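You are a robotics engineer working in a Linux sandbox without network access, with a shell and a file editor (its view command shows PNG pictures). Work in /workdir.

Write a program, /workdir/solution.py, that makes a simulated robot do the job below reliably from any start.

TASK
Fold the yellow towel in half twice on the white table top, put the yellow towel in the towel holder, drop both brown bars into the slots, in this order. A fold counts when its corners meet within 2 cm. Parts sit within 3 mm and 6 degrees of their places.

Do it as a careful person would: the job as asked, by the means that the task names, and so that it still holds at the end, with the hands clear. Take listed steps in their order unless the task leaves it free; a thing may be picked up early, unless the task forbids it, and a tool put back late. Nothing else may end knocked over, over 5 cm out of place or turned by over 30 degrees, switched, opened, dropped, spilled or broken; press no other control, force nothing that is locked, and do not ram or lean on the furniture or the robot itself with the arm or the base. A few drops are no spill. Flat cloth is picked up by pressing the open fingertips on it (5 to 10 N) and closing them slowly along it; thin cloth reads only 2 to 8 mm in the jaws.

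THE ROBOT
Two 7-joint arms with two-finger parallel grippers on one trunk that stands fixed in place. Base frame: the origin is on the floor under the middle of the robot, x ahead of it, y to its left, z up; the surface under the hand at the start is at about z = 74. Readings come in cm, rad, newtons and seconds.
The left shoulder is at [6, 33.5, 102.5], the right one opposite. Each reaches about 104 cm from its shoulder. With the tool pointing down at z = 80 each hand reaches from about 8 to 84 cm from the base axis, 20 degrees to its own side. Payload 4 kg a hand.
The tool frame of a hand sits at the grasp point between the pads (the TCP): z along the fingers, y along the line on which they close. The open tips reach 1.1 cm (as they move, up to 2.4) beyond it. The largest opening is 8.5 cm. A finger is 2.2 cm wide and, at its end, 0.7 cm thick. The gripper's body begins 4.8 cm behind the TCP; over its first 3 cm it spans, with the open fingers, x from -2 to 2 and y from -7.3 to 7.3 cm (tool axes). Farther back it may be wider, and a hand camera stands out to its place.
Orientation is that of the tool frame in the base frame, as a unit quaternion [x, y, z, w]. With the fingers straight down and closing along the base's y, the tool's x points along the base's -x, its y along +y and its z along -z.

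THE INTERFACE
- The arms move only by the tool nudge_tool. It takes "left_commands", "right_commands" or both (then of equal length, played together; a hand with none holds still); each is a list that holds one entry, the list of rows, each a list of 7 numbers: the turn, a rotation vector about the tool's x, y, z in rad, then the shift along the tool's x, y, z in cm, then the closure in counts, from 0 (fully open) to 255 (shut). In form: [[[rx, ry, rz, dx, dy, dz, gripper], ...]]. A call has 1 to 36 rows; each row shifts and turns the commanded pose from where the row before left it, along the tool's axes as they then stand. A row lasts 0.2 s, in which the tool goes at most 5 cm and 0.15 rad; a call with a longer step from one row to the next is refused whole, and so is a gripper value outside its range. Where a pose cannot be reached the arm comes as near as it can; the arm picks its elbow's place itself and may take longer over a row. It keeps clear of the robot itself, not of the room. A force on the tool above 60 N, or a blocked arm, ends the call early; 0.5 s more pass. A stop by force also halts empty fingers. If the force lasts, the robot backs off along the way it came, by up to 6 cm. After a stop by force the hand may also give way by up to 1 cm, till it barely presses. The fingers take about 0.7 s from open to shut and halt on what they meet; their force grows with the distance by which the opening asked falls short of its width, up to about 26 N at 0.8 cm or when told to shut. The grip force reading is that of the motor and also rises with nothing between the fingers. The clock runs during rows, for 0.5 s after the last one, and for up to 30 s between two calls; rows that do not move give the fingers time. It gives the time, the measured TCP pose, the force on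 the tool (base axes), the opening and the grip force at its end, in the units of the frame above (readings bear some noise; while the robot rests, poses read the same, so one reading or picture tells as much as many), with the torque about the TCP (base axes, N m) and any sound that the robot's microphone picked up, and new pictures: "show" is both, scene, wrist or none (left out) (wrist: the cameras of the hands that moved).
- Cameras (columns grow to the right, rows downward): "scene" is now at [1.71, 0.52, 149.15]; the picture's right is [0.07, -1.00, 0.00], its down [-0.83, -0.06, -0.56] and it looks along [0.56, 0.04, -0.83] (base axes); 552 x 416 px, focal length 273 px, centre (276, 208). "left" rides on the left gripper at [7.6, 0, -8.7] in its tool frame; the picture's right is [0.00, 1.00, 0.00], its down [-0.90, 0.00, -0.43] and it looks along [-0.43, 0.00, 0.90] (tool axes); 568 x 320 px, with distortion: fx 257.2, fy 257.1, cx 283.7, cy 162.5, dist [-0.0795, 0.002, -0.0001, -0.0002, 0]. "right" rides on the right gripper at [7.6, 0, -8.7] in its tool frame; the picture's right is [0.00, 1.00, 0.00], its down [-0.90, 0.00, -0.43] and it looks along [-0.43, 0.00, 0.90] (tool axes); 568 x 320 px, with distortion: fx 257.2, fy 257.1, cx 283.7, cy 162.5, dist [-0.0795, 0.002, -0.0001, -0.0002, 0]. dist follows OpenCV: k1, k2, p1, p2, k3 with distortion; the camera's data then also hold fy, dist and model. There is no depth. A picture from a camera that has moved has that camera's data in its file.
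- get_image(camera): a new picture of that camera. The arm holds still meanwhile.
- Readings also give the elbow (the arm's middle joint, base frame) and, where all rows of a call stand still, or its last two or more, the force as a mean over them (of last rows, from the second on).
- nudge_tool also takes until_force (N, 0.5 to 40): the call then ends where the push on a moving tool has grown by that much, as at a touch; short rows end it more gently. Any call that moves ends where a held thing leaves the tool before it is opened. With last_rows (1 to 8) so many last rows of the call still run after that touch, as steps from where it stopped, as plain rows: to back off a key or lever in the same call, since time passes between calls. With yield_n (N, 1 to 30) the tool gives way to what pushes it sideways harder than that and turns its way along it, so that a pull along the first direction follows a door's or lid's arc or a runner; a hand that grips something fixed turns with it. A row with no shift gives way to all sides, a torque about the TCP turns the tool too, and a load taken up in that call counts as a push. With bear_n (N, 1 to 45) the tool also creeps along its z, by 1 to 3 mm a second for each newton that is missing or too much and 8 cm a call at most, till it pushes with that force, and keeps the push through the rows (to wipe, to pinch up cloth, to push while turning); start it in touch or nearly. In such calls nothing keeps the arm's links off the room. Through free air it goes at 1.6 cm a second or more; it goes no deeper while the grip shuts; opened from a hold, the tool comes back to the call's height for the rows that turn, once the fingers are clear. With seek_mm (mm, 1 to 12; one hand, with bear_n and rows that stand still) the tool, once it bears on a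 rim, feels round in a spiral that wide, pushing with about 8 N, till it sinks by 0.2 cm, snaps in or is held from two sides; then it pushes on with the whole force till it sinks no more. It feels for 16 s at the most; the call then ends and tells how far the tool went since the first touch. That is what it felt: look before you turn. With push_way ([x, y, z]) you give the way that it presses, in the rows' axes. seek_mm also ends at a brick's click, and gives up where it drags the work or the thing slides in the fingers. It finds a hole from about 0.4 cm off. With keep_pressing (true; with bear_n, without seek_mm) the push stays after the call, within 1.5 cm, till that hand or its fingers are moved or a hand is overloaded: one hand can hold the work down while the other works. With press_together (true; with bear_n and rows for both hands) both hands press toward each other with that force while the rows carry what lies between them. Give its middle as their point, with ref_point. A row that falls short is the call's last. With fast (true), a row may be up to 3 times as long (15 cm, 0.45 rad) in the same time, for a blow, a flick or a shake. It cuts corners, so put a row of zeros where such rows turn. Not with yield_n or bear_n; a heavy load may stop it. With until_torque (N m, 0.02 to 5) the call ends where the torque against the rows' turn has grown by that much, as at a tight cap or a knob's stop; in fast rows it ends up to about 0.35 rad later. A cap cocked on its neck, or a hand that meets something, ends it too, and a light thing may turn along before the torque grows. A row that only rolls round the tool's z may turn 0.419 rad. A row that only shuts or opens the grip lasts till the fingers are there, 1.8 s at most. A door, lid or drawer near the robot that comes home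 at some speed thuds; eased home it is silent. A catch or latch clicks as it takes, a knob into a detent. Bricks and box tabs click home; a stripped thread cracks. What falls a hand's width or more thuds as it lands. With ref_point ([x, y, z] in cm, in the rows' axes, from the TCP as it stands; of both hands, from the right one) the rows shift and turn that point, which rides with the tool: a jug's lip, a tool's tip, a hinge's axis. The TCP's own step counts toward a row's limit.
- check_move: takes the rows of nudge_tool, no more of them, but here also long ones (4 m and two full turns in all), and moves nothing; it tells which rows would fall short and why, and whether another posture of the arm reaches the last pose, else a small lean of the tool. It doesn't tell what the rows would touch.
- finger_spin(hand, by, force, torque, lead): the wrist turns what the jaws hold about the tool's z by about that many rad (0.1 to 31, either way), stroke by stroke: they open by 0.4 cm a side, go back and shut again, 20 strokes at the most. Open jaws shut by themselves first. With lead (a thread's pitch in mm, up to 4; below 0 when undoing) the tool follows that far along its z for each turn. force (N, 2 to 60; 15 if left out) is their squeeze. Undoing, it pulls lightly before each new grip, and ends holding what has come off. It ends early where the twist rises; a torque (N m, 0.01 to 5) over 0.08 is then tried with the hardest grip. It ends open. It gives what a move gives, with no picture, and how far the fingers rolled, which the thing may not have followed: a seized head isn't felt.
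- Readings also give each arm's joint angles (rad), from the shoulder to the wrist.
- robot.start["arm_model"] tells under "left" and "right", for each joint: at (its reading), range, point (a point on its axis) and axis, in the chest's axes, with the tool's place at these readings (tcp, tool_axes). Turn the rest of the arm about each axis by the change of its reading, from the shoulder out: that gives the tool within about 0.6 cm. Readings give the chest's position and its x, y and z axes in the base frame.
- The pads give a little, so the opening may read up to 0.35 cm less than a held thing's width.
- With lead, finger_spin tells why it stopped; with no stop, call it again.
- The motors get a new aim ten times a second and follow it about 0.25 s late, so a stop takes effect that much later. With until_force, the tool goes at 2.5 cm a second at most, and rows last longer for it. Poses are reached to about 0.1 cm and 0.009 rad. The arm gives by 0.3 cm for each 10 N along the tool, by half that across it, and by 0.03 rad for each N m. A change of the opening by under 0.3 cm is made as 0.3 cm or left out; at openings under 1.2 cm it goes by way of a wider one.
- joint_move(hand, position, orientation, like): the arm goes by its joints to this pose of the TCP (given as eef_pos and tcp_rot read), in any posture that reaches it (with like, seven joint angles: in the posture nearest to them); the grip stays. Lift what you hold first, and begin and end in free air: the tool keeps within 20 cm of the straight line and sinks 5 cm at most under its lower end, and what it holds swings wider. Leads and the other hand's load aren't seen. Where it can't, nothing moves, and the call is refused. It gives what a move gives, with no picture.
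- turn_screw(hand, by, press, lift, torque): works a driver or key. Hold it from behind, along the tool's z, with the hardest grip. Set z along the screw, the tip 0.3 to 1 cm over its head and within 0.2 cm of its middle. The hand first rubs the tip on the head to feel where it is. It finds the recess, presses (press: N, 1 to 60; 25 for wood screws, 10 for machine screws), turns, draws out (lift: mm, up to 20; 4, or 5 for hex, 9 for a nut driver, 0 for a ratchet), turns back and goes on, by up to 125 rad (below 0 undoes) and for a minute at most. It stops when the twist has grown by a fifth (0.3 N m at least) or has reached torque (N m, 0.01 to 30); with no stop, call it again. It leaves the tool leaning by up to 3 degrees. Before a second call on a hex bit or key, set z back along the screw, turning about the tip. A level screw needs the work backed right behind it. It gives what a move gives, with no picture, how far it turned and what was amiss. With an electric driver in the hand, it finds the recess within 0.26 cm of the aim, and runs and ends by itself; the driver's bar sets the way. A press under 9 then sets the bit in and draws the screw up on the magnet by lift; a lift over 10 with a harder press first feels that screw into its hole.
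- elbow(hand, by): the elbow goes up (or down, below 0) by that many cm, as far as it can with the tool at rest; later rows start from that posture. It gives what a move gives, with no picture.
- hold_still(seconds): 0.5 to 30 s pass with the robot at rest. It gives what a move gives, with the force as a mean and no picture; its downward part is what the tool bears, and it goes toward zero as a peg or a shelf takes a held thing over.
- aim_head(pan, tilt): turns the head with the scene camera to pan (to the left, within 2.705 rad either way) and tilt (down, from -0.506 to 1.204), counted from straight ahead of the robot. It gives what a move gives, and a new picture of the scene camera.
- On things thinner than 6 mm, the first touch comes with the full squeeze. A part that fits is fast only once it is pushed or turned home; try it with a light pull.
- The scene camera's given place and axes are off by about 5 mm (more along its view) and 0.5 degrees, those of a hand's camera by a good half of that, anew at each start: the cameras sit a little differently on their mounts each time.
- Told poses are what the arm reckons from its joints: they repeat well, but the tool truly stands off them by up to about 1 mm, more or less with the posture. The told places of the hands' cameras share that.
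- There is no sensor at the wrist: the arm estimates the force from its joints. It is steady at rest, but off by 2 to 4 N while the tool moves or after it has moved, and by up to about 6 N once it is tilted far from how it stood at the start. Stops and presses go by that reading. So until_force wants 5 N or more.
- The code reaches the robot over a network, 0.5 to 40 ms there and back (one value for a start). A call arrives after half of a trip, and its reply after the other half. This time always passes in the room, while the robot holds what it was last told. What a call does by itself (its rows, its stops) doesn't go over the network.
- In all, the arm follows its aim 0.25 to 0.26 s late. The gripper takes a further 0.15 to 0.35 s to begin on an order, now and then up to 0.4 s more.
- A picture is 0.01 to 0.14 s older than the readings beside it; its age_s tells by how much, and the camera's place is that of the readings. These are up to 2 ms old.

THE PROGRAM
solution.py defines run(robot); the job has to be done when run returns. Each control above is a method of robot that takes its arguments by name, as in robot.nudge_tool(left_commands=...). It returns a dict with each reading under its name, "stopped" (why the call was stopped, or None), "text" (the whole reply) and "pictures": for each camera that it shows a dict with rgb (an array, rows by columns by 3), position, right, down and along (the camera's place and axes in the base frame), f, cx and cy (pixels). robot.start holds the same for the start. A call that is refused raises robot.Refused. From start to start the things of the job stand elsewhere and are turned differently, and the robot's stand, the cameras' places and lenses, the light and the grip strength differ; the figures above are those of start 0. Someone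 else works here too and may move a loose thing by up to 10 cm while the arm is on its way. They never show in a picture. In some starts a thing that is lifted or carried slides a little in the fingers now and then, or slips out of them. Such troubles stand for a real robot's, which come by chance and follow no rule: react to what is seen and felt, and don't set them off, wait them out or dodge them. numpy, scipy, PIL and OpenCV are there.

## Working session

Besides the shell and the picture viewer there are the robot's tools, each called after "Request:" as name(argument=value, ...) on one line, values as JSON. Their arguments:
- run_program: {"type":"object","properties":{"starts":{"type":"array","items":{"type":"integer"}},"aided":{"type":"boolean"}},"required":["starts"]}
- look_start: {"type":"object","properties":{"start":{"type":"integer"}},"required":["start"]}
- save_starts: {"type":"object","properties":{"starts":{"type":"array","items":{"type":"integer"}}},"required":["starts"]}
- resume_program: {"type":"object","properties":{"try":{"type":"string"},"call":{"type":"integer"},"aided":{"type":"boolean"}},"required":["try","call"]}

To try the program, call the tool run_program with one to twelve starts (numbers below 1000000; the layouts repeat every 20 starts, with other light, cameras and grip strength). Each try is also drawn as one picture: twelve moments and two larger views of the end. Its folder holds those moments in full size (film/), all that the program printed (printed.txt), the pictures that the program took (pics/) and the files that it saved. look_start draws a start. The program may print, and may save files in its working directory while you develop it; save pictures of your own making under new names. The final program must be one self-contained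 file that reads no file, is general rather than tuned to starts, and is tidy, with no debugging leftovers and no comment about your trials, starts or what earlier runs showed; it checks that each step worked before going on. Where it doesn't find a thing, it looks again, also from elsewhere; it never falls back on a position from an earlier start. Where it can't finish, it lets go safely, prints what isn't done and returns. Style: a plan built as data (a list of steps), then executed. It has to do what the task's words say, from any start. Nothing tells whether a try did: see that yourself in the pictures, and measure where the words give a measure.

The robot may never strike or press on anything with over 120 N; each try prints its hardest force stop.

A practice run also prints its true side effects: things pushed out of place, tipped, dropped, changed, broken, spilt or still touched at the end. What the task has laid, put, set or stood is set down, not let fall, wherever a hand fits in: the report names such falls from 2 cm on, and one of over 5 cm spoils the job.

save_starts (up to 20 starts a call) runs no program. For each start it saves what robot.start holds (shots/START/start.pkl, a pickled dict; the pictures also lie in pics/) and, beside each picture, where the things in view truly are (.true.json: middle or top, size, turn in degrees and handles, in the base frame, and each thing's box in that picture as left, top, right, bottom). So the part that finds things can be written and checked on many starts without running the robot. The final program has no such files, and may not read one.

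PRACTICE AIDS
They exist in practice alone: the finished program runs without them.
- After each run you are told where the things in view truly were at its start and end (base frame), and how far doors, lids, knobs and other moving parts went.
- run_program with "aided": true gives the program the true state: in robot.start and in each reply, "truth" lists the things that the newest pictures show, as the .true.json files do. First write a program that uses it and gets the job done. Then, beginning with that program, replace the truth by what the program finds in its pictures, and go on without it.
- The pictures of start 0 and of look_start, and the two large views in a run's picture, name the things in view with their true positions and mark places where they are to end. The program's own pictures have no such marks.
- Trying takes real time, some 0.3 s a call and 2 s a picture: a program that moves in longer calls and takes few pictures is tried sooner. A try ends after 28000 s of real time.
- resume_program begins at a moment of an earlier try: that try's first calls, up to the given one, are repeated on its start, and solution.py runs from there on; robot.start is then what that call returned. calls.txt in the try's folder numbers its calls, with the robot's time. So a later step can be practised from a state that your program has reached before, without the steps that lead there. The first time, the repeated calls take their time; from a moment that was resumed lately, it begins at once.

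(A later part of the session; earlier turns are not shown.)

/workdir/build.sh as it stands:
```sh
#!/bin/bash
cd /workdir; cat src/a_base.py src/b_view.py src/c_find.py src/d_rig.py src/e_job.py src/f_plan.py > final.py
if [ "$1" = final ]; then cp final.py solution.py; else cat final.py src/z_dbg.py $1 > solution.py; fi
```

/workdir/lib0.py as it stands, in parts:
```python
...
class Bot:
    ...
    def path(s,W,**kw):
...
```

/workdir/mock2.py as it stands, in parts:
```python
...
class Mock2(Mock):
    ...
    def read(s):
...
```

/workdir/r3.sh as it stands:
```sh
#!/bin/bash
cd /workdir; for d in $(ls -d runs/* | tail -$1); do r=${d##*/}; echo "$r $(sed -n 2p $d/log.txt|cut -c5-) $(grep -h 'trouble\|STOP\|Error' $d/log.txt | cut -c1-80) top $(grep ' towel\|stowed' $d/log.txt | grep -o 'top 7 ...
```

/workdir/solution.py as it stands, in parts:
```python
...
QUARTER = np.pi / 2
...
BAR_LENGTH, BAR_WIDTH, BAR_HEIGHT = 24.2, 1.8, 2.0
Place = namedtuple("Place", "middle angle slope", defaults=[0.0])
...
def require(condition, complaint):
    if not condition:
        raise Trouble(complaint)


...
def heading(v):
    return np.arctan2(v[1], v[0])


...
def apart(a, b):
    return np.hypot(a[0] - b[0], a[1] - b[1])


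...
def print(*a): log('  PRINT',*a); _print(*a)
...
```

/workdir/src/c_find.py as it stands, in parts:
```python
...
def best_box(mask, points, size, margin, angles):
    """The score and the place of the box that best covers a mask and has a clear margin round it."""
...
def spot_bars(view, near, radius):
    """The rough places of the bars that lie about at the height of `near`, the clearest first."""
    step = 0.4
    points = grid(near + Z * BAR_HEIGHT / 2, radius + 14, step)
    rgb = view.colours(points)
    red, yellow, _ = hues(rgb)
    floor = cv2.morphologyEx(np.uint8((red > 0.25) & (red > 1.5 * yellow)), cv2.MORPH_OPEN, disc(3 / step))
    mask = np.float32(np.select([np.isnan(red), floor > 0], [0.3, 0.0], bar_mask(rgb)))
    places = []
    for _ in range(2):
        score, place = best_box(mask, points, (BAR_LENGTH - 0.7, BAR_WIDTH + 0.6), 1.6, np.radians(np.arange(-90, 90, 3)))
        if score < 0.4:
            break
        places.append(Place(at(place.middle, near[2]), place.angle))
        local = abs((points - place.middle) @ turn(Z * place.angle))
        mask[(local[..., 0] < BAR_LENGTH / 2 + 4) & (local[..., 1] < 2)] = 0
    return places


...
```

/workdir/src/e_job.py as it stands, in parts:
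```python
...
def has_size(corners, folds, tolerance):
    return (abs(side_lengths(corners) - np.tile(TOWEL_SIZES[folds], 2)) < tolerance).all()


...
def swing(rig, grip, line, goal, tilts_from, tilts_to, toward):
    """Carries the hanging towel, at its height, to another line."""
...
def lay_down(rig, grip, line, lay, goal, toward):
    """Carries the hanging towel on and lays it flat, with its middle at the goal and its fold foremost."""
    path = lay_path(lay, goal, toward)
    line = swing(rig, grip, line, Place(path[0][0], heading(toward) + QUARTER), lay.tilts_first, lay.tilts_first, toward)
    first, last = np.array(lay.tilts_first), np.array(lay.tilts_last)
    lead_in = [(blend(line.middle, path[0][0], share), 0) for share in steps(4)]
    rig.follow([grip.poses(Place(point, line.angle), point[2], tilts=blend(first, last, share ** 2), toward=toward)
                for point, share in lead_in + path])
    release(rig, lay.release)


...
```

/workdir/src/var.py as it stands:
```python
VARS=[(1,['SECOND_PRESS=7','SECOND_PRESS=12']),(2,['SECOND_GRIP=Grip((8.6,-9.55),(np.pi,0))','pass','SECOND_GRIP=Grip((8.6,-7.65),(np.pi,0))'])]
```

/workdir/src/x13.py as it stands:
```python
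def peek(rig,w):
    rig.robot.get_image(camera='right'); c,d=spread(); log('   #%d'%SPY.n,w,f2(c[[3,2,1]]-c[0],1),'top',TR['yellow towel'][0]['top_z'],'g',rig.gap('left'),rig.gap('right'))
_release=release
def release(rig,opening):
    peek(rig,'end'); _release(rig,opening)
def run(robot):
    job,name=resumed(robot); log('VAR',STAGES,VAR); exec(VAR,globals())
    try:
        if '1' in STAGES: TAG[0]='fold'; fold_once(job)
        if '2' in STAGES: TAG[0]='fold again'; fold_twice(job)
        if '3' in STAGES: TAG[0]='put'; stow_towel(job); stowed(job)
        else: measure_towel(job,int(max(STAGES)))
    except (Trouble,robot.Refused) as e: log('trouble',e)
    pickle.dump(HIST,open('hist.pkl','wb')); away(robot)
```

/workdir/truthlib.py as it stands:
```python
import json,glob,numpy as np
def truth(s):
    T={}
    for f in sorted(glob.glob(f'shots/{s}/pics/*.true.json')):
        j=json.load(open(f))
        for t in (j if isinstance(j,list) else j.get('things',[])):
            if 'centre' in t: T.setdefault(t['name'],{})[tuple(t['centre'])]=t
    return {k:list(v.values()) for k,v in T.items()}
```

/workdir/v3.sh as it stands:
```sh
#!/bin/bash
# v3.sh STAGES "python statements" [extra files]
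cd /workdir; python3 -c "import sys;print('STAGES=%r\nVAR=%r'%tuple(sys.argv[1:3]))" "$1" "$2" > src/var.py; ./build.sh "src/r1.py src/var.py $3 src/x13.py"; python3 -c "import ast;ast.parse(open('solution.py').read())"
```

```bash
cd /workdir && ls runs/071_start99 runs/071_start99/film | head -50; ls *.py *.sh | tr '\n' ' '; for d in runs/071_*; do echo $d $(grep ' bar left' $d/log.txt | tail -2 | cut -d' ' -f5 | tr '\n' ' ') $(grep ' holder \[' $d/log.txt | tail -1| cut -d' ' -f4-); done
```

```text
runs/071_start99:
calls.txt
film
film.png
hist.pkl
log.txt
pics
printed.txt
solution.py

runs/071_start99/film:
00_0s.png
01_30s.png
02_48s.png
03_83s.png
04_110s.png
05_139s.png
06_198s.png
07_244s.png
08_288s.png
09_343s.png
10_406s.png
11_466s.png
b3.sh b4.sh build.sh camlib.py col.py dry.py exp.py f1.py final.py fitik.py kin.py last.sh lg.py lg2.py lg3.py lib0.py lib1.py lib2.py lib3.py lib4.py lib5.py lib6.py mkres.py mkres2.py mock.py mock2.py mont.py off.py pic.py r3.sh res.sh res2.sh seg.py show.py solution.py t1.py t10.py t11.py t12.py t13.py t14.py t15.py t16.py t17.py t18.py t19.py t2.py t20.py t21.py t22.py t23.py t24.py t25.py t26.py t27.py t28.py t29.py t3.py t4.py t5.py t6.py t7.py t8.py t9.py truthlib.py v3.sh var.sh var2.sh runs/071_start100 [-6.0,0.0,79.0] [6.1,-0.1,79.0] [-0.11,0.09] 0.51 -89.0 [59.0,35.3]
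runs/071_start101 [6.0,-0.0,79.0] [-6.0,-0.0,79.0] [-0.06,0.14] 0.04 -90.0 [39.0,30.5]
runs/071_start102 [6.1,-0.2,79.0] [-6.0,0.0,79.0] [-0.05,0.06] 0.08 -90.0 [39.0,35.5]
runs/071_start103 [-5.9,-0.1,79.0] [6.2,0.2,79.0] [-0.06,0.04] 0.59 -89.0 [53.8,40.4]
runs/071_start92 [-6.0,0.0,79.0] [6.0,-0.2,79.0] [-0.04,0.08] 0.16 -90.0 [54.1,40.3]
runs/071_start93 [6.0,0.1,79.0] [-6.0,0.1,79.0] [0.02,-0.07] -0.13 -90.0 [49.0,30.5]
runs/071_start94 [6.0,0.1,79.0] [-6.0,0.2,79.0] [-0.04,-0.06] -0.47 -90.0 [48.9,35.4]
runs/071_start95 [-5.9,-0.1,79.0] [6.0,-0.1,79.0] [-0.05,0.06] 0.04 -90.0 [48.9,40.5]
runs/071_start96 [-6.0,0.0,79.0] [6.0,-0.1,79.0] [-0.03,0.06] 0.00 -90.0 [43.9,35.6]
runs/071_start97 [6.0,-0.2,79.0] [-6.0,-0.0,79.0] [-0.04,0.14] -0.22 -90.0 [44.0,35.5]
runs/071_start98 [6.0,0.0,79.0] [-6.0,0.0,79.0] [-0.04,-0.01] -0.53 -91.0 [39.1,40.4]
runs/071_start99 [5.9,-0.2,79.0] [-6.0,-0.2,79.0] [-0.02,0.19] 0.11 -90.0 [54.0,30.5]
```

```bash
cd /workdir && grep -n "put the towel" runs/071_*/log.txt | grep '#' | grep -v PRINT | cut -c1-50; python3 mkres2.py 071_99:70 071_96:$(grep "t=.*put the towel" runs/071_start96/log.txt | cut -d' ' -f1 | tr -d '#') 071_101:$(grep "t=.*put the towel" runs/071_start101/log.txt | cut -d' ' -f1 | tr -d '#') > src/r1.py; cat src/r1.py | cut -c1-200; ./v3.sh 3 "pass"
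```

```text
runs/071_start100/log.txt:16:#70 t=138 put the tow
runs/071_start101/log.txt:16:#74 t=149 put the tow
runs/071_start102/log.txt:16:#74 t=152 put the tow
runs/071_start103/log.txt:16:#70 t=138 put the tow
runs/071_start92/log.txt:16:#70 t=141 put the towe
runs/071_start93/log.txt:16:#70 t=136 put the towe
runs/071_start94/log.txt:16:#70 t=136 put the towe
runs/071_start95/log.txt:16:#70 t=140 put the towe
runs/071_start96/log.txt:21:#98 t=181 put the towe
runs/071_start97/log.txt:16:#70 t=131 put the towe
runs/071_start98/log.txt:16:#70 t=143 put the towe
runs/071_start99/log.txt:16:#70 t=145 put the toweTraceback (most recent call last):
  File "/workdir/mkres2.py", line 8, in <module>
    T[a]=(list(h['r']['left_eef_pos'])+[h['r']['t']],np.r_[np.radians(eval(mt[1])),eval(mt[2])].round(5).tolist(),eval(ho[1]),float(ho[0]),tw['centre'])
               ~~~~~~^^^^^^^^^^^^^^^^
KeyError: 'left_eef_pos'
```

```bash
cd /workdir && cat mkres2.py; python3 mkres2.py 071_99:69 071_96:97 071_101:73 > src/r1.py; cat src/r1.py | cut -c1-200; ./v3.sh 3 "pass"
```

```text
# mkres2.py run_start:call ... -> header with resumed(robot) that restores the job's knowledge
import sys,pickle,re,numpy as np
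S=pickle.load(open('shots/0/start.pkl','rb')); T={}
for a in sys.argv[1:]:
    name,n=a.split(':'); r,s=name.split('_'); d=f'runs/{r}_start{s}'; H=pickle.load(open(d+'/hist.pkl','rb')); h=H[int(n)-1]; L=open(d+'/log.txt').read()
    mt=re.search(r'mount (\[.*?\]) (\[.*?\])',L); ho=re.findall(r'holder \[.*?\] (\S+) \S+ (\[.*?\])',L)[-1]
    tw=[t for x in H[:int(n)] for t in x['r'].get('truth',[]) if t['name']=='yellow towel' and 'centre' in t][-1]
    T[a]=(list(h['r']['left_eef_pos'])+[h['r']['t']],np.r_[np.radians(eval(mt[1])),eval(mt[2])].round(5).tolist(),eval(ho[1]),float(ho[0]),tw['centre'])
print('ARM=%r\nCHEST=%r\nSTATES=%r'%(S['arm_model'],S['chest position'],T))
print('''def resumed(robot):
    global SPY
    robot.start.setdefault('arm_model',ARM); robot.start.setdefault('chest position',CHEST)
    SPY=Spy(robot); job=Job(SPY)
    name=min(STATES,key=lambda k:np.linalg.norm(np.array(STATES[k][0][:3])-robot.start['left_eef_pos'])); _,m,h,a,t=STATES[name]
    job.rig.mounts['left']=np.array(m); job.holder=Place(at(h,TABLE),np.radians(a)); job.towel=at(t,TABLE)
    job.bench=at(job.holder.middle+[np.clip(50-h[0],-1.5,7),-30.5,0],TABLE); log(name); return job,name
''')
ARM={'left': {'at': [-0.06318, 0.40527, -0.49951, 1.37776, 0.19164, 1.40639, 2.70735], 'range': [[-3.05433, 3.05433], [-2.19911, 2.19911], [-3.05433, 3.05433], [0.03491, 2.53073], [-3.05433, 3.05433],
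CHEST=[-0.02, -0.01, 102.49]
STATES={'071_99:69': ([58.02, 3.17, 96.13, 144.8], [0.00052, -0.00349, -0.00035, 0.1, -0.14, -0.01], [54.0, 30.5], 0.11, [51.6, 0.7, 74.4]), '071_96:97': ([55.51, 8.13, 96.05, 181.0], [-0.00611, 0.007
def resumed(robot):
    global SPY
    robot.start.setdefault('arm_model',ARM); robot.start.setdefault('chest position',CHEST)
    SPY=Spy(robot); job=Job(SPY)
    name=min(STATES,key=lambda k:np.linalg.norm(np.array(STATES[k][0][:3])-robot.start['left_eef_pos'])); _,m,h,a,t=STATES[name]
    job.rig.mounts['left']=np.array(m); job.holder=Place(at(h,TABLE),np.radians(a)); job.towel=at(t,TABLE)
    job.bench=at(job.holder.middle+[np.clip(50-h[0],-1.5,7),-30.5,0],TABLE); log(name); return job,name
```

Request:
resume_program(try="071_start99", call=69, aided=true)

```text
start 99: the program ran to its end; ended at 212 s after 33 calls; force stops 0; side effects: none; picture: runs/072_start99/film.png
truly, at the start (base frame, cm): yellow towel middle [51.5, -7.7, 74.1], its own corners [[64.4, 14.3, 74.1], [35.2, 11.8, 74.1], [38.6, -29.4, 74.1], [67.8, -27.3, 74.1]], 100% lying open; white table top top [68.5, -26.5, 74.0], turned 90.0 degrees; towel holder top [54.0, 30.5, 74.8], turned 90.0 degrees; holder bar middle [63.5, -36.1, 75.0], turned 171.0 degrees; holder bar middle [63.6, -43.4, 75.0], turned -178.0 degrees; towel holder middle [54.0, 30.5, 77.0], turned -90.0 degrees; teal mailer left inner wall middle [48.5, -48.8, 74.1], turned to 0.0 degrees (shut 90.0, open 0.0); teal mailer left wall top middle [48.5, -51.7, 74.1], turned to 0.0 degrees (shut 90.0, open 0.0); teal mailer left outer wall middle [48.5, -54.7, 74.1], turned to -0.0 degrees (shut 90.0, open 0.0); teal mailer left back ear middle [56.4, -55.4, 74.1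], turned to 0.0 degrees (shut 90.0, open 0.0); teal mailer left front ear middle [40.6, -55.4, 74.1], turned to -0.0 degrees (shut 90.0, open 0.0); teal mailer left lid wing middle [64.6, -56.6, 74.1], turned to 0.0 degrees (shut 90.0, open 0.0); teal mailer middle [48.5, -66.0, 74.1], turned -90.0 degrees; teal mailer back wall middle [56.6, -66.0, 74.1], turned to -0.0 degrees (shut 90.0, open 0.0); teal mailer front wall middle [40.5, -66.0, 74.1], turned to 0.0 degrees (shut 90.0, open 0.0); teal mailer lid middle [64.5, -66.0, 74.1], turned to -0.0 degrees (shut 90.0, open 0.0)
truly, at the end (base frame, cm): yellow towel middle [54.0, 29.9, 75.4], its own corners [[43.6, 36.4, 75.4], [44.1, 36.2, 74.9], [44.0, 36.2, 75.1], [43.8, 36.3, 75.2]], 25% lying open; towel holder top [54.0, 30.5, 74.8], turned 90.0 degrees; towel holder middle [54.0, 30.5, 77.0], turned -90.0 degrees; teal mailer right front ear middle [40.6, -76.6, 74.1], turned to -0.0 degrees (shut 90.0, open 0.0); teal mailer front wall middle [40.5, -66.0, 74.1], turned to 0.0 degrees (shut 90.0, open 0.0)
truly, parts that move: teal mailer left inner wall turns from 90 (shut) to 0 (open) degrees: 0 at the start, 0 to 0 on the way, 0 at the end; teal mailer left wall top turns from 90 (shut) to 0 (open) degrees: 0 at the start, 0 to 0 on the way, 0 at the end; teal mailer left outer wall turns from 90 (shut) to 0 (open) degrees: -0 at the start, -0 to -0 on the way, -0 at the end; teal mailer left back ear turns from 90 (shut) to 0 (open) degrees: 0 at the start, 0 to 0 on the way, 0 at the end; teal mailer left front ear turns from 90 (shut) to 0 (open) degrees: -0 at the start, -0 to -0 on the way, -0 at the end; teal mailer left lid wing turns from 90 (shut) to 0 (open) degrees: 0 at the start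, 0 to 0 on the way, 0 at the end; teal mailer back wall turns from 90 (shut) to 0 (open) degrees: -0 at the start, -0 to -0 on the way, -0 at the end; teal mailer front wall turns from 90 (shut) to 0 (open) degrees: 0 at the start, 0 to 0 on the way, 0 at the end
```

Request:
resume_program(try="071_start96", call=97, aided=true)

```text
start 96: the program ran to its end; ended at 250 s after 33 calls; force stops 0; side effects: none; picture: runs/073_start96/film.png
truly, at the start (base frame, cm): yellow towel middle [43.5, 0.1, 74.1], its own corners [[58.2, 20.9, 74.1], [28.9, 20.9, 74.1], [28.8, -20.4, 74.1], [58.1, -20.8, 74.1]], 99% lying open; white table top top [58.5, -21.5, 74.0], turned 90.0 degrees; towel holder top [44.0, 35.5, 74.8], turned 90.0 degrees; holder bar middle [53.2, -25.1, 75.0], turned 180.0 degrees; holder bar middle [56.6, -37.9, 75.0], turned 20.0 degrees; towel holder middle [44.0, 35.5, 77.0], turned -90.0 degrees; teal mailer left inner wall middle [38.5, -43.8, 74.1], turned to 0.0 degrees (shut 90.0, open 0.0); teal mailer left wall top middle [38.5, -46.7, 74.1], turned to 0.0 degrees (shut 90.0, open 0.0); teal mailer left back ear middle [46.4, -50.4, 74.1], turned to 0.0 degrees (shut 90.0, open 0.0); teal mailer left outer wall middle [38.5, -49.7, 74.1], turned to -0.0 degrees (shut 90.0, open 0.0); teal mailer left lid wing middle [54.6, -51.6, 74.1], turned to 0.0 degrees (shut 90.0, open 0.0)
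truly, at the end (base frame, cm): yellow towel middle [44.0, 34.9, 75.4], its own corners [[33.9, 41.0, 75.4], [34.6, 42.3, 74.9], [34.6, 42.2, 75.1], [34.9, 42.3, 75.2]], 24% lying open; towel holder top [44.0, 35.5, 74.8], turned 90.0 degrees; towel holder middle [44.0, 35.5, 77.0], turned -90.0 degrees; teal mailer right front ear middle [30.6, -71.6, 74.1], turned to -0.0 degrees (shut 90.0, open 0.0); teal mailer front wall middle [30.5, -61.0, 74.1], turned to 0.0 degrees (shut 90.0, open 0.0); teal mailer right inner wall middle [38.5, -78.2, 74.1], turned to 0.0 degrees (shut 90.0, open 0.0); teal mailer right wall top middle [38.5, -75.2, 74.1], turned to 0.0 degrees (shut 90.0, open 0.0); teal mailer right outer wall middle [38.5, -72.2, 74.1], turned to -0.0 degrees (shut 90.0, open 0.0); teal mailer middle [38.5, -61.0, 74.1], turned -90.0 degrees
truly, parts that move: teal mailer left inner wall turns from 90 (shut) to 0 (open) degrees: 0 at the start, 0 to 0 on the way, 0 at the end; teal mailer left wall top turns from 90 (shut) to 0 (open) degrees: 0 at the start, 0 to 0 on the way, 0 at the end; teal mailer left back ear turns from 90 (shut) to 0 (open) degrees: 0 at the start, 0 to 0 on the way, 0 at the end; teal mailer left outer wall turns from 90 (shut) to 0 (open) degrees: -0 at the start, -0 to -0 on the way, -0 at the end; teal mailer left lid wing turns from 90 (shut) to 0 (open) degrees: 0 at the start, 0 to 0 on the way, 0 at the end; teal mailer front wall turns from 90 (shut) to 0 (open) degrees: 0 at the start, 0 to 0 on the way, 0 at the end; teal mailer left front ear turns from 90 (shut) to 0 (open) degrees: -0 at the start, -0 to -0 on the way, -0 at the end; teal mailer back wall turns from 90 (shut) to 0 (open) degrees: -0 at the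 start, -0 to -0 on the way, -0 at the end
```

Request:
resume_program(try="071_start101", call=73, aided=true)

```text
start 101: the program ran to its end; ended at 216 s after 33 calls; force stops 0; side effects: none; picture: runs/074_start101/film.png
truly, at the start (base frame, cm): yellow towel middle [43.3, -4.2, 74.1], its own corners [[56.6, 17.5, 74.1], [27.4, 15.6, 74.1], [30.0, -25.7, 74.1], [59.2, -24.1, 74.1]], 100% lying open; white table top top [53.5, -26.5, 74.0], turned 90.0 degrees; towel holder top [39.0, 30.5, 74.8], turned 90.0 degrees; holder bar middle [51.8, -33.0, 75.0], turned 176.0 degrees; holder bar middle [38.9, -39.4, 75.0], turned 176.0 degrees; towel holder middle [39.0, 30.5, 77.0], turned -90.0 degrees; teal mailer left inner wall middle [33.5, -48.8, 74.1], turned to 0.0 degrees (shut 90.0, open 0.0); teal mailer left wall top middle [33.5, -51.8, 74.1], turned to 0.0 degrees (shut 90.0, open 0.0); teal mailer left back ear middle [41.4, -55.4, 74.1], turned to 0.0 degrees (shut 90.0, open 0.0)
truly, at the end (base frame, cm): yellow towel middle [39.3, 30.2, 75.6], its own corners [[29.0, 36.2, 75.9], [29.4, 36.2, 74.9], [29.5, 36.2, 75.1], [29.3, 36.2, 75.8]], 22% lying open; towel holder top [39.0, 30.5, 74.8], turned 90.0 degrees; towel holder middle [39.0, 30.5, 77.0], turned -90.0 degrees; teal mailer right front ear middle [25.6, -76.6, 74.1], turned to -0.0 degrees (shut 90.0, open 0.0); teal mailer front wall middle [25.5, -66.0, 74.1], turned to 0.0 degrees (shut 90.0, open 0.0); teal mailer right outer wall middle [33.5, -77.2, 74.1], turned to -0.0 degrees (shut 90.0, open 0.0); teal mailer right wall top middle [33.5, -80.2, 74.1], turned to 0.0 degrees (shut 90.0, open 0.0); teal mailer right inner wall middle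 [33.5, -83.2, 74.1], turned to 0.0 degrees (shut 90.0, open 0.0); teal mailer middle [33.5, -66.0, 74.1], turned -90.0 degrees; sesame brittle packet middle [38.5, -93.2, 75.3], turned -2.0 degrees; teal mailer right back ear middle [41.4, -76.6, 74.1], turned to 0.0 degrees (shut 90.0, open 0.0); teal mailer back wall middle [41.6, -66.0, 74.1], turned to -0.0 degrees (shut 90.0, open 0.0)
truly, parts that move: teal mailer left inner wall turns from 90 (shut) to 0 (open) degrees: 0 at the start, 0 to 0 on the way, 0 at the end; teal mailer left wall top turns from 90 (shut) to 0 (open) degrees: 0 at the start, 0 to 0 on the way, 0 at the end; teal mailer left back ear turns from 90 (shut) to 0 (open) degrees: 0 at the start, 0 to 0 on the way, 0 at the end; teal mailer left outer wall turns from 90 (shut) to 0 (open) degrees: -0 at the start, -0 to -0 on the way, -0 at the end; teal mailer back wall turns from 90 (shut) to 0 (open) degrees: -0 at the start, -0 to -0 on the way, -0 at the end; teal mailer left front ear turns from 90 (shut) to 0 (open) degrees: -0 at the start, -0 to -0 on the way, -0 at the end; teal mailer front wall turns from 90 (shut) to 0 (open) degrees: 0 at the start, 0 to 0 on the way, 0 at the end; teal mailer left lid wing turns from 90 (shut) to 0 (open) degrees: 0 at the start, 0 to 0 on the way, 0 at the end
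```

```bash
cd /workdir && ./r3.sh 3; grep -h stowed runs/071_start99/log.txt runs/071_start96/log.txt runs/071_start101/log.txt; for d in $(ls -d runs/* | tail -3); do grep -h stowed $d/log.txt; done
```

```text
072_start99 3 pass  top 75.6 77.2 
   #14 hang [[0.2,-0.2,0.0],[0.5,-0.5,-0.1],[0.4,-0.8,-0.1]] gaps 0.59 0.7 20.1 20.1
   #22 end [[0.3,-0.1,-0.2],[0.4,-0.2,-0.3],[0.5,-0.2,-0.5]] top 79.7 g 0.59 0.7
    T  in [2.0 2.0 1.4 1.7] len [6.4 5.3 6.1 6.2] g0.70/0.82 take [0.3 0.4 0.5 0.4] y [-0.1 -0.2 -0.2] x [0.3 0.4 0.5] M 0.7
073_start96 3 pass  top 76.1 78.1 
   #14 hang [[1.0,0.0,-1.3],[0.7,-0.4,-1.3],[0.6,-1.1,-1.8]] gaps 0.76 0.59 19.7 14.9
   #22 end [[1.0,1.5,-0.2],[0.8,1.4,-0.3],[0.8,1.5,-0.5]] top 79.8 g 0.76 0.59
    T  in [1.8 1.7 1.1 1.0] len [6.5 5.2 6.3 6.6] g0.84/0.64 take [0.5 0.5 0.6 0.4] y [1.5 1.4 1.5] x [1.0 0.8 0.8] M 1.8
074_start101 3 pass  top 76.0 77.8 
   #14 hang [[0.3,-0.4,-0.1],[0.5,-0.8,-0.1],[0.2,-1.7,-0.3]] gaps 0.61 0.64 24.8 27.8
   #22 end [[0.3,0.0,-0.2],[0.6,0.0,-0.7],[0.4,0.0,-0.9]] top 79.8 g 0.61 0.64
    T  in [1.6 1.4 1.1 1.4] len [6.5 5.7 6.1 6.3] g0.64/0.67 take [0.3 0.4 0.4 0.3] y [0.0 0.0 0.0] x [0.3 0.6 0.4] M 1.0
00:53:55
 #97 stowed True M 2.6 mid [-0.3,-0.3] top 78.0
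 #125 stowed True M 1.9 mid [0.1,-0.3] top 78.2
 #101 stowed True M 0.6 mid [0.1,-0.4] top 77.8
 #28 stowed True M 0.7 mid [0.0,-0.6] top 77.2
 #28 stowed True M 1.7 mid [0.0,-0.6] top 78.1
 #28 stowed True M 1.1 mid [0.3,-0.3] top 77.8
```

```bash
cd /workdir && ./build.sh final && python3 -m pyflakes solution.py; python3 mock2.py 0 7 2 2>&1 | tail -8; wc solution.py; awk 'length>120' solution.py | wc -l
```

```text
Done.
0 [59.  35.5] t 279 calls 208 [[6.04, 0.02, 2.39], [-5.99, -0.03, 2.39]] fold_once[c12 ey-4 r6:0.2 t18] fold_twice[c8 ey-2 l4:0.3 t25] stow_towel[c11 ey3 l6:0.4 t43]
Done.
7 [54.  25.5] t 279 calls 208 [[6.03, -0.01, 2.39], [-6.0, -0.07, 2.39]] fold_twice[c11 ey3 l4:0.4 t25]
Done.
2 [39.  35.5] t 279 calls 208 [[6.04, -0.03, 2.39], [-6.01, -0.05, 2.39]] fold_twice[c11 ey1 r4:0.4 t25] slot_bar[c21 ey0 l4:0.1 t7]
 1107  6028 48454 solution.py
4
python3.13: No module named pyflakes
```

```bash
cd /workdir && awk 'length>120 {print FILENAME": "FNR": "$0}' src/[a-f]_*.py | grep -v "_old\|_wide\|_071"; python3 - <<'EOF'
import ast,re
s=open('solution.py').read(); t=ast.parse(s)
names=set()
for n in ast.walk(t):
    if isinstance(n,(ast.FunctionDef,ast.ClassDef)): names.add(n.name)
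for n in t.body:
    if isinstance(n,ast.Assign):
        for x in ast.walk(n.targets[0]):
            if isinstance(x,ast.Name): names.add(x.id)
    if isinstance(n,(ast.Import,ast.ImportFrom)):
        for a in n.names: names.add(a.asname or a.name)
print([n for n in names if len(re.findall(r'\b'+n+r'\b',s))<2])
EOF
```

```text
src/c_find.py: 185:         score, place = best_box(mask, points, (BAR_LENGTH - 0.7, BAR_WIDTH + 0.6), 1.6, np.radians(np.arange(-90, 90, 3)))
src/d_rig.py: 91:             count = max(1, *(int(np.ceil(max(np.linalg.norm(s) / stride, np.linalg.norm(t) / 0.12))) for s, t in legs.values()))
src/e_job.py: 262:     line = swing(rig, grip, line, Place(path[0][0], heading(toward) + QUARTER), lay.tilts_first, lay.tilts_first, toward)
src/e_job.py: 312:     require(has_size(corners, 2, 5) and apart(job.towel, job.holder.middle) > 19, "the towel does not lie folded on the table")
[]
```

```bash
cd /workdir && python3 - <<'EOF'
def rep(p,a,b):
    s=open(p).read(); assert s.count(a)==1,(p,a); open(p,'w').write(s.replace(a,b))
rep('src/c_find.py','''    places = []
    for _ in range(2):
        score, place = best_box(mask, points, (BAR_LENGTH - 0.7, BAR_WIDTH + 0.6), 1.6, np.radians(np.arange(-90, 90, 3)))
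''','''    places, angles = [], np.radians(np.arange(-90, 90, 3))
    for _ in range(2):
        score, place = best_box(mask, points, (BAR_LENGTH - 0.7, BAR_WIDTH + 0.6), 1.6, angles)
''')
rep('src/d_rig.py','''            count = max(1, *(int(np.ceil(max(np.linalg.norm(s) / stride, np.linalg.norm(t) / 0.12))) for s, t in legs.values()))
''','''            longest = max(max(np.linalg.norm(s) / stride, np.linalg.norm(t) / 0.12) for s, t in legs.values())
            count = max(1, int(np.ceil(longest)))
''')
rep('src/e_job.py','''    line = swing(rig, grip, line, Place(path[0][0], heading(toward) + QUARTER), lay.tilts_first, lay.tilts_first, toward)
    first, last = np.array(lay.tilts_first), np.array(lay.tilts_last)
''','''    first, last = np.array(lay.tilts_first), np.array(lay.tilts_last)
    line = swing(rig, grip, line, Place(path[0][0], heading(toward) + QUARTER), first, first, toward)
''')
rep('src/e_job.py','''    require(has_size(corners, 2, 5) and apart(job.towel, job.holder.middle) > 19, "the towel does not lie folded on the table")
''','''    require(has_size(corners, 2, 5), "the towel does not lie folded twice")
    require(apart(job.towel, job.holder.middle) > 19, "the towel does not lie clear of the holder")
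''')
EOF
./build.sh final; python3 mock2.py 0 | tail -2; cp solution.py final_v1.py
```

```text
Done.
0 [59.  35.5] t 279 calls 208 [[6.03, -0.03, 2.39], [-5.99, -0.04, 2.39]] fold_once[c12 ey-4 r6:0.2 t18] fold_twice[c8 ey-2 l4:0.3 t25] stow_towel[c11 ey3 l6:0.5 t43]
```

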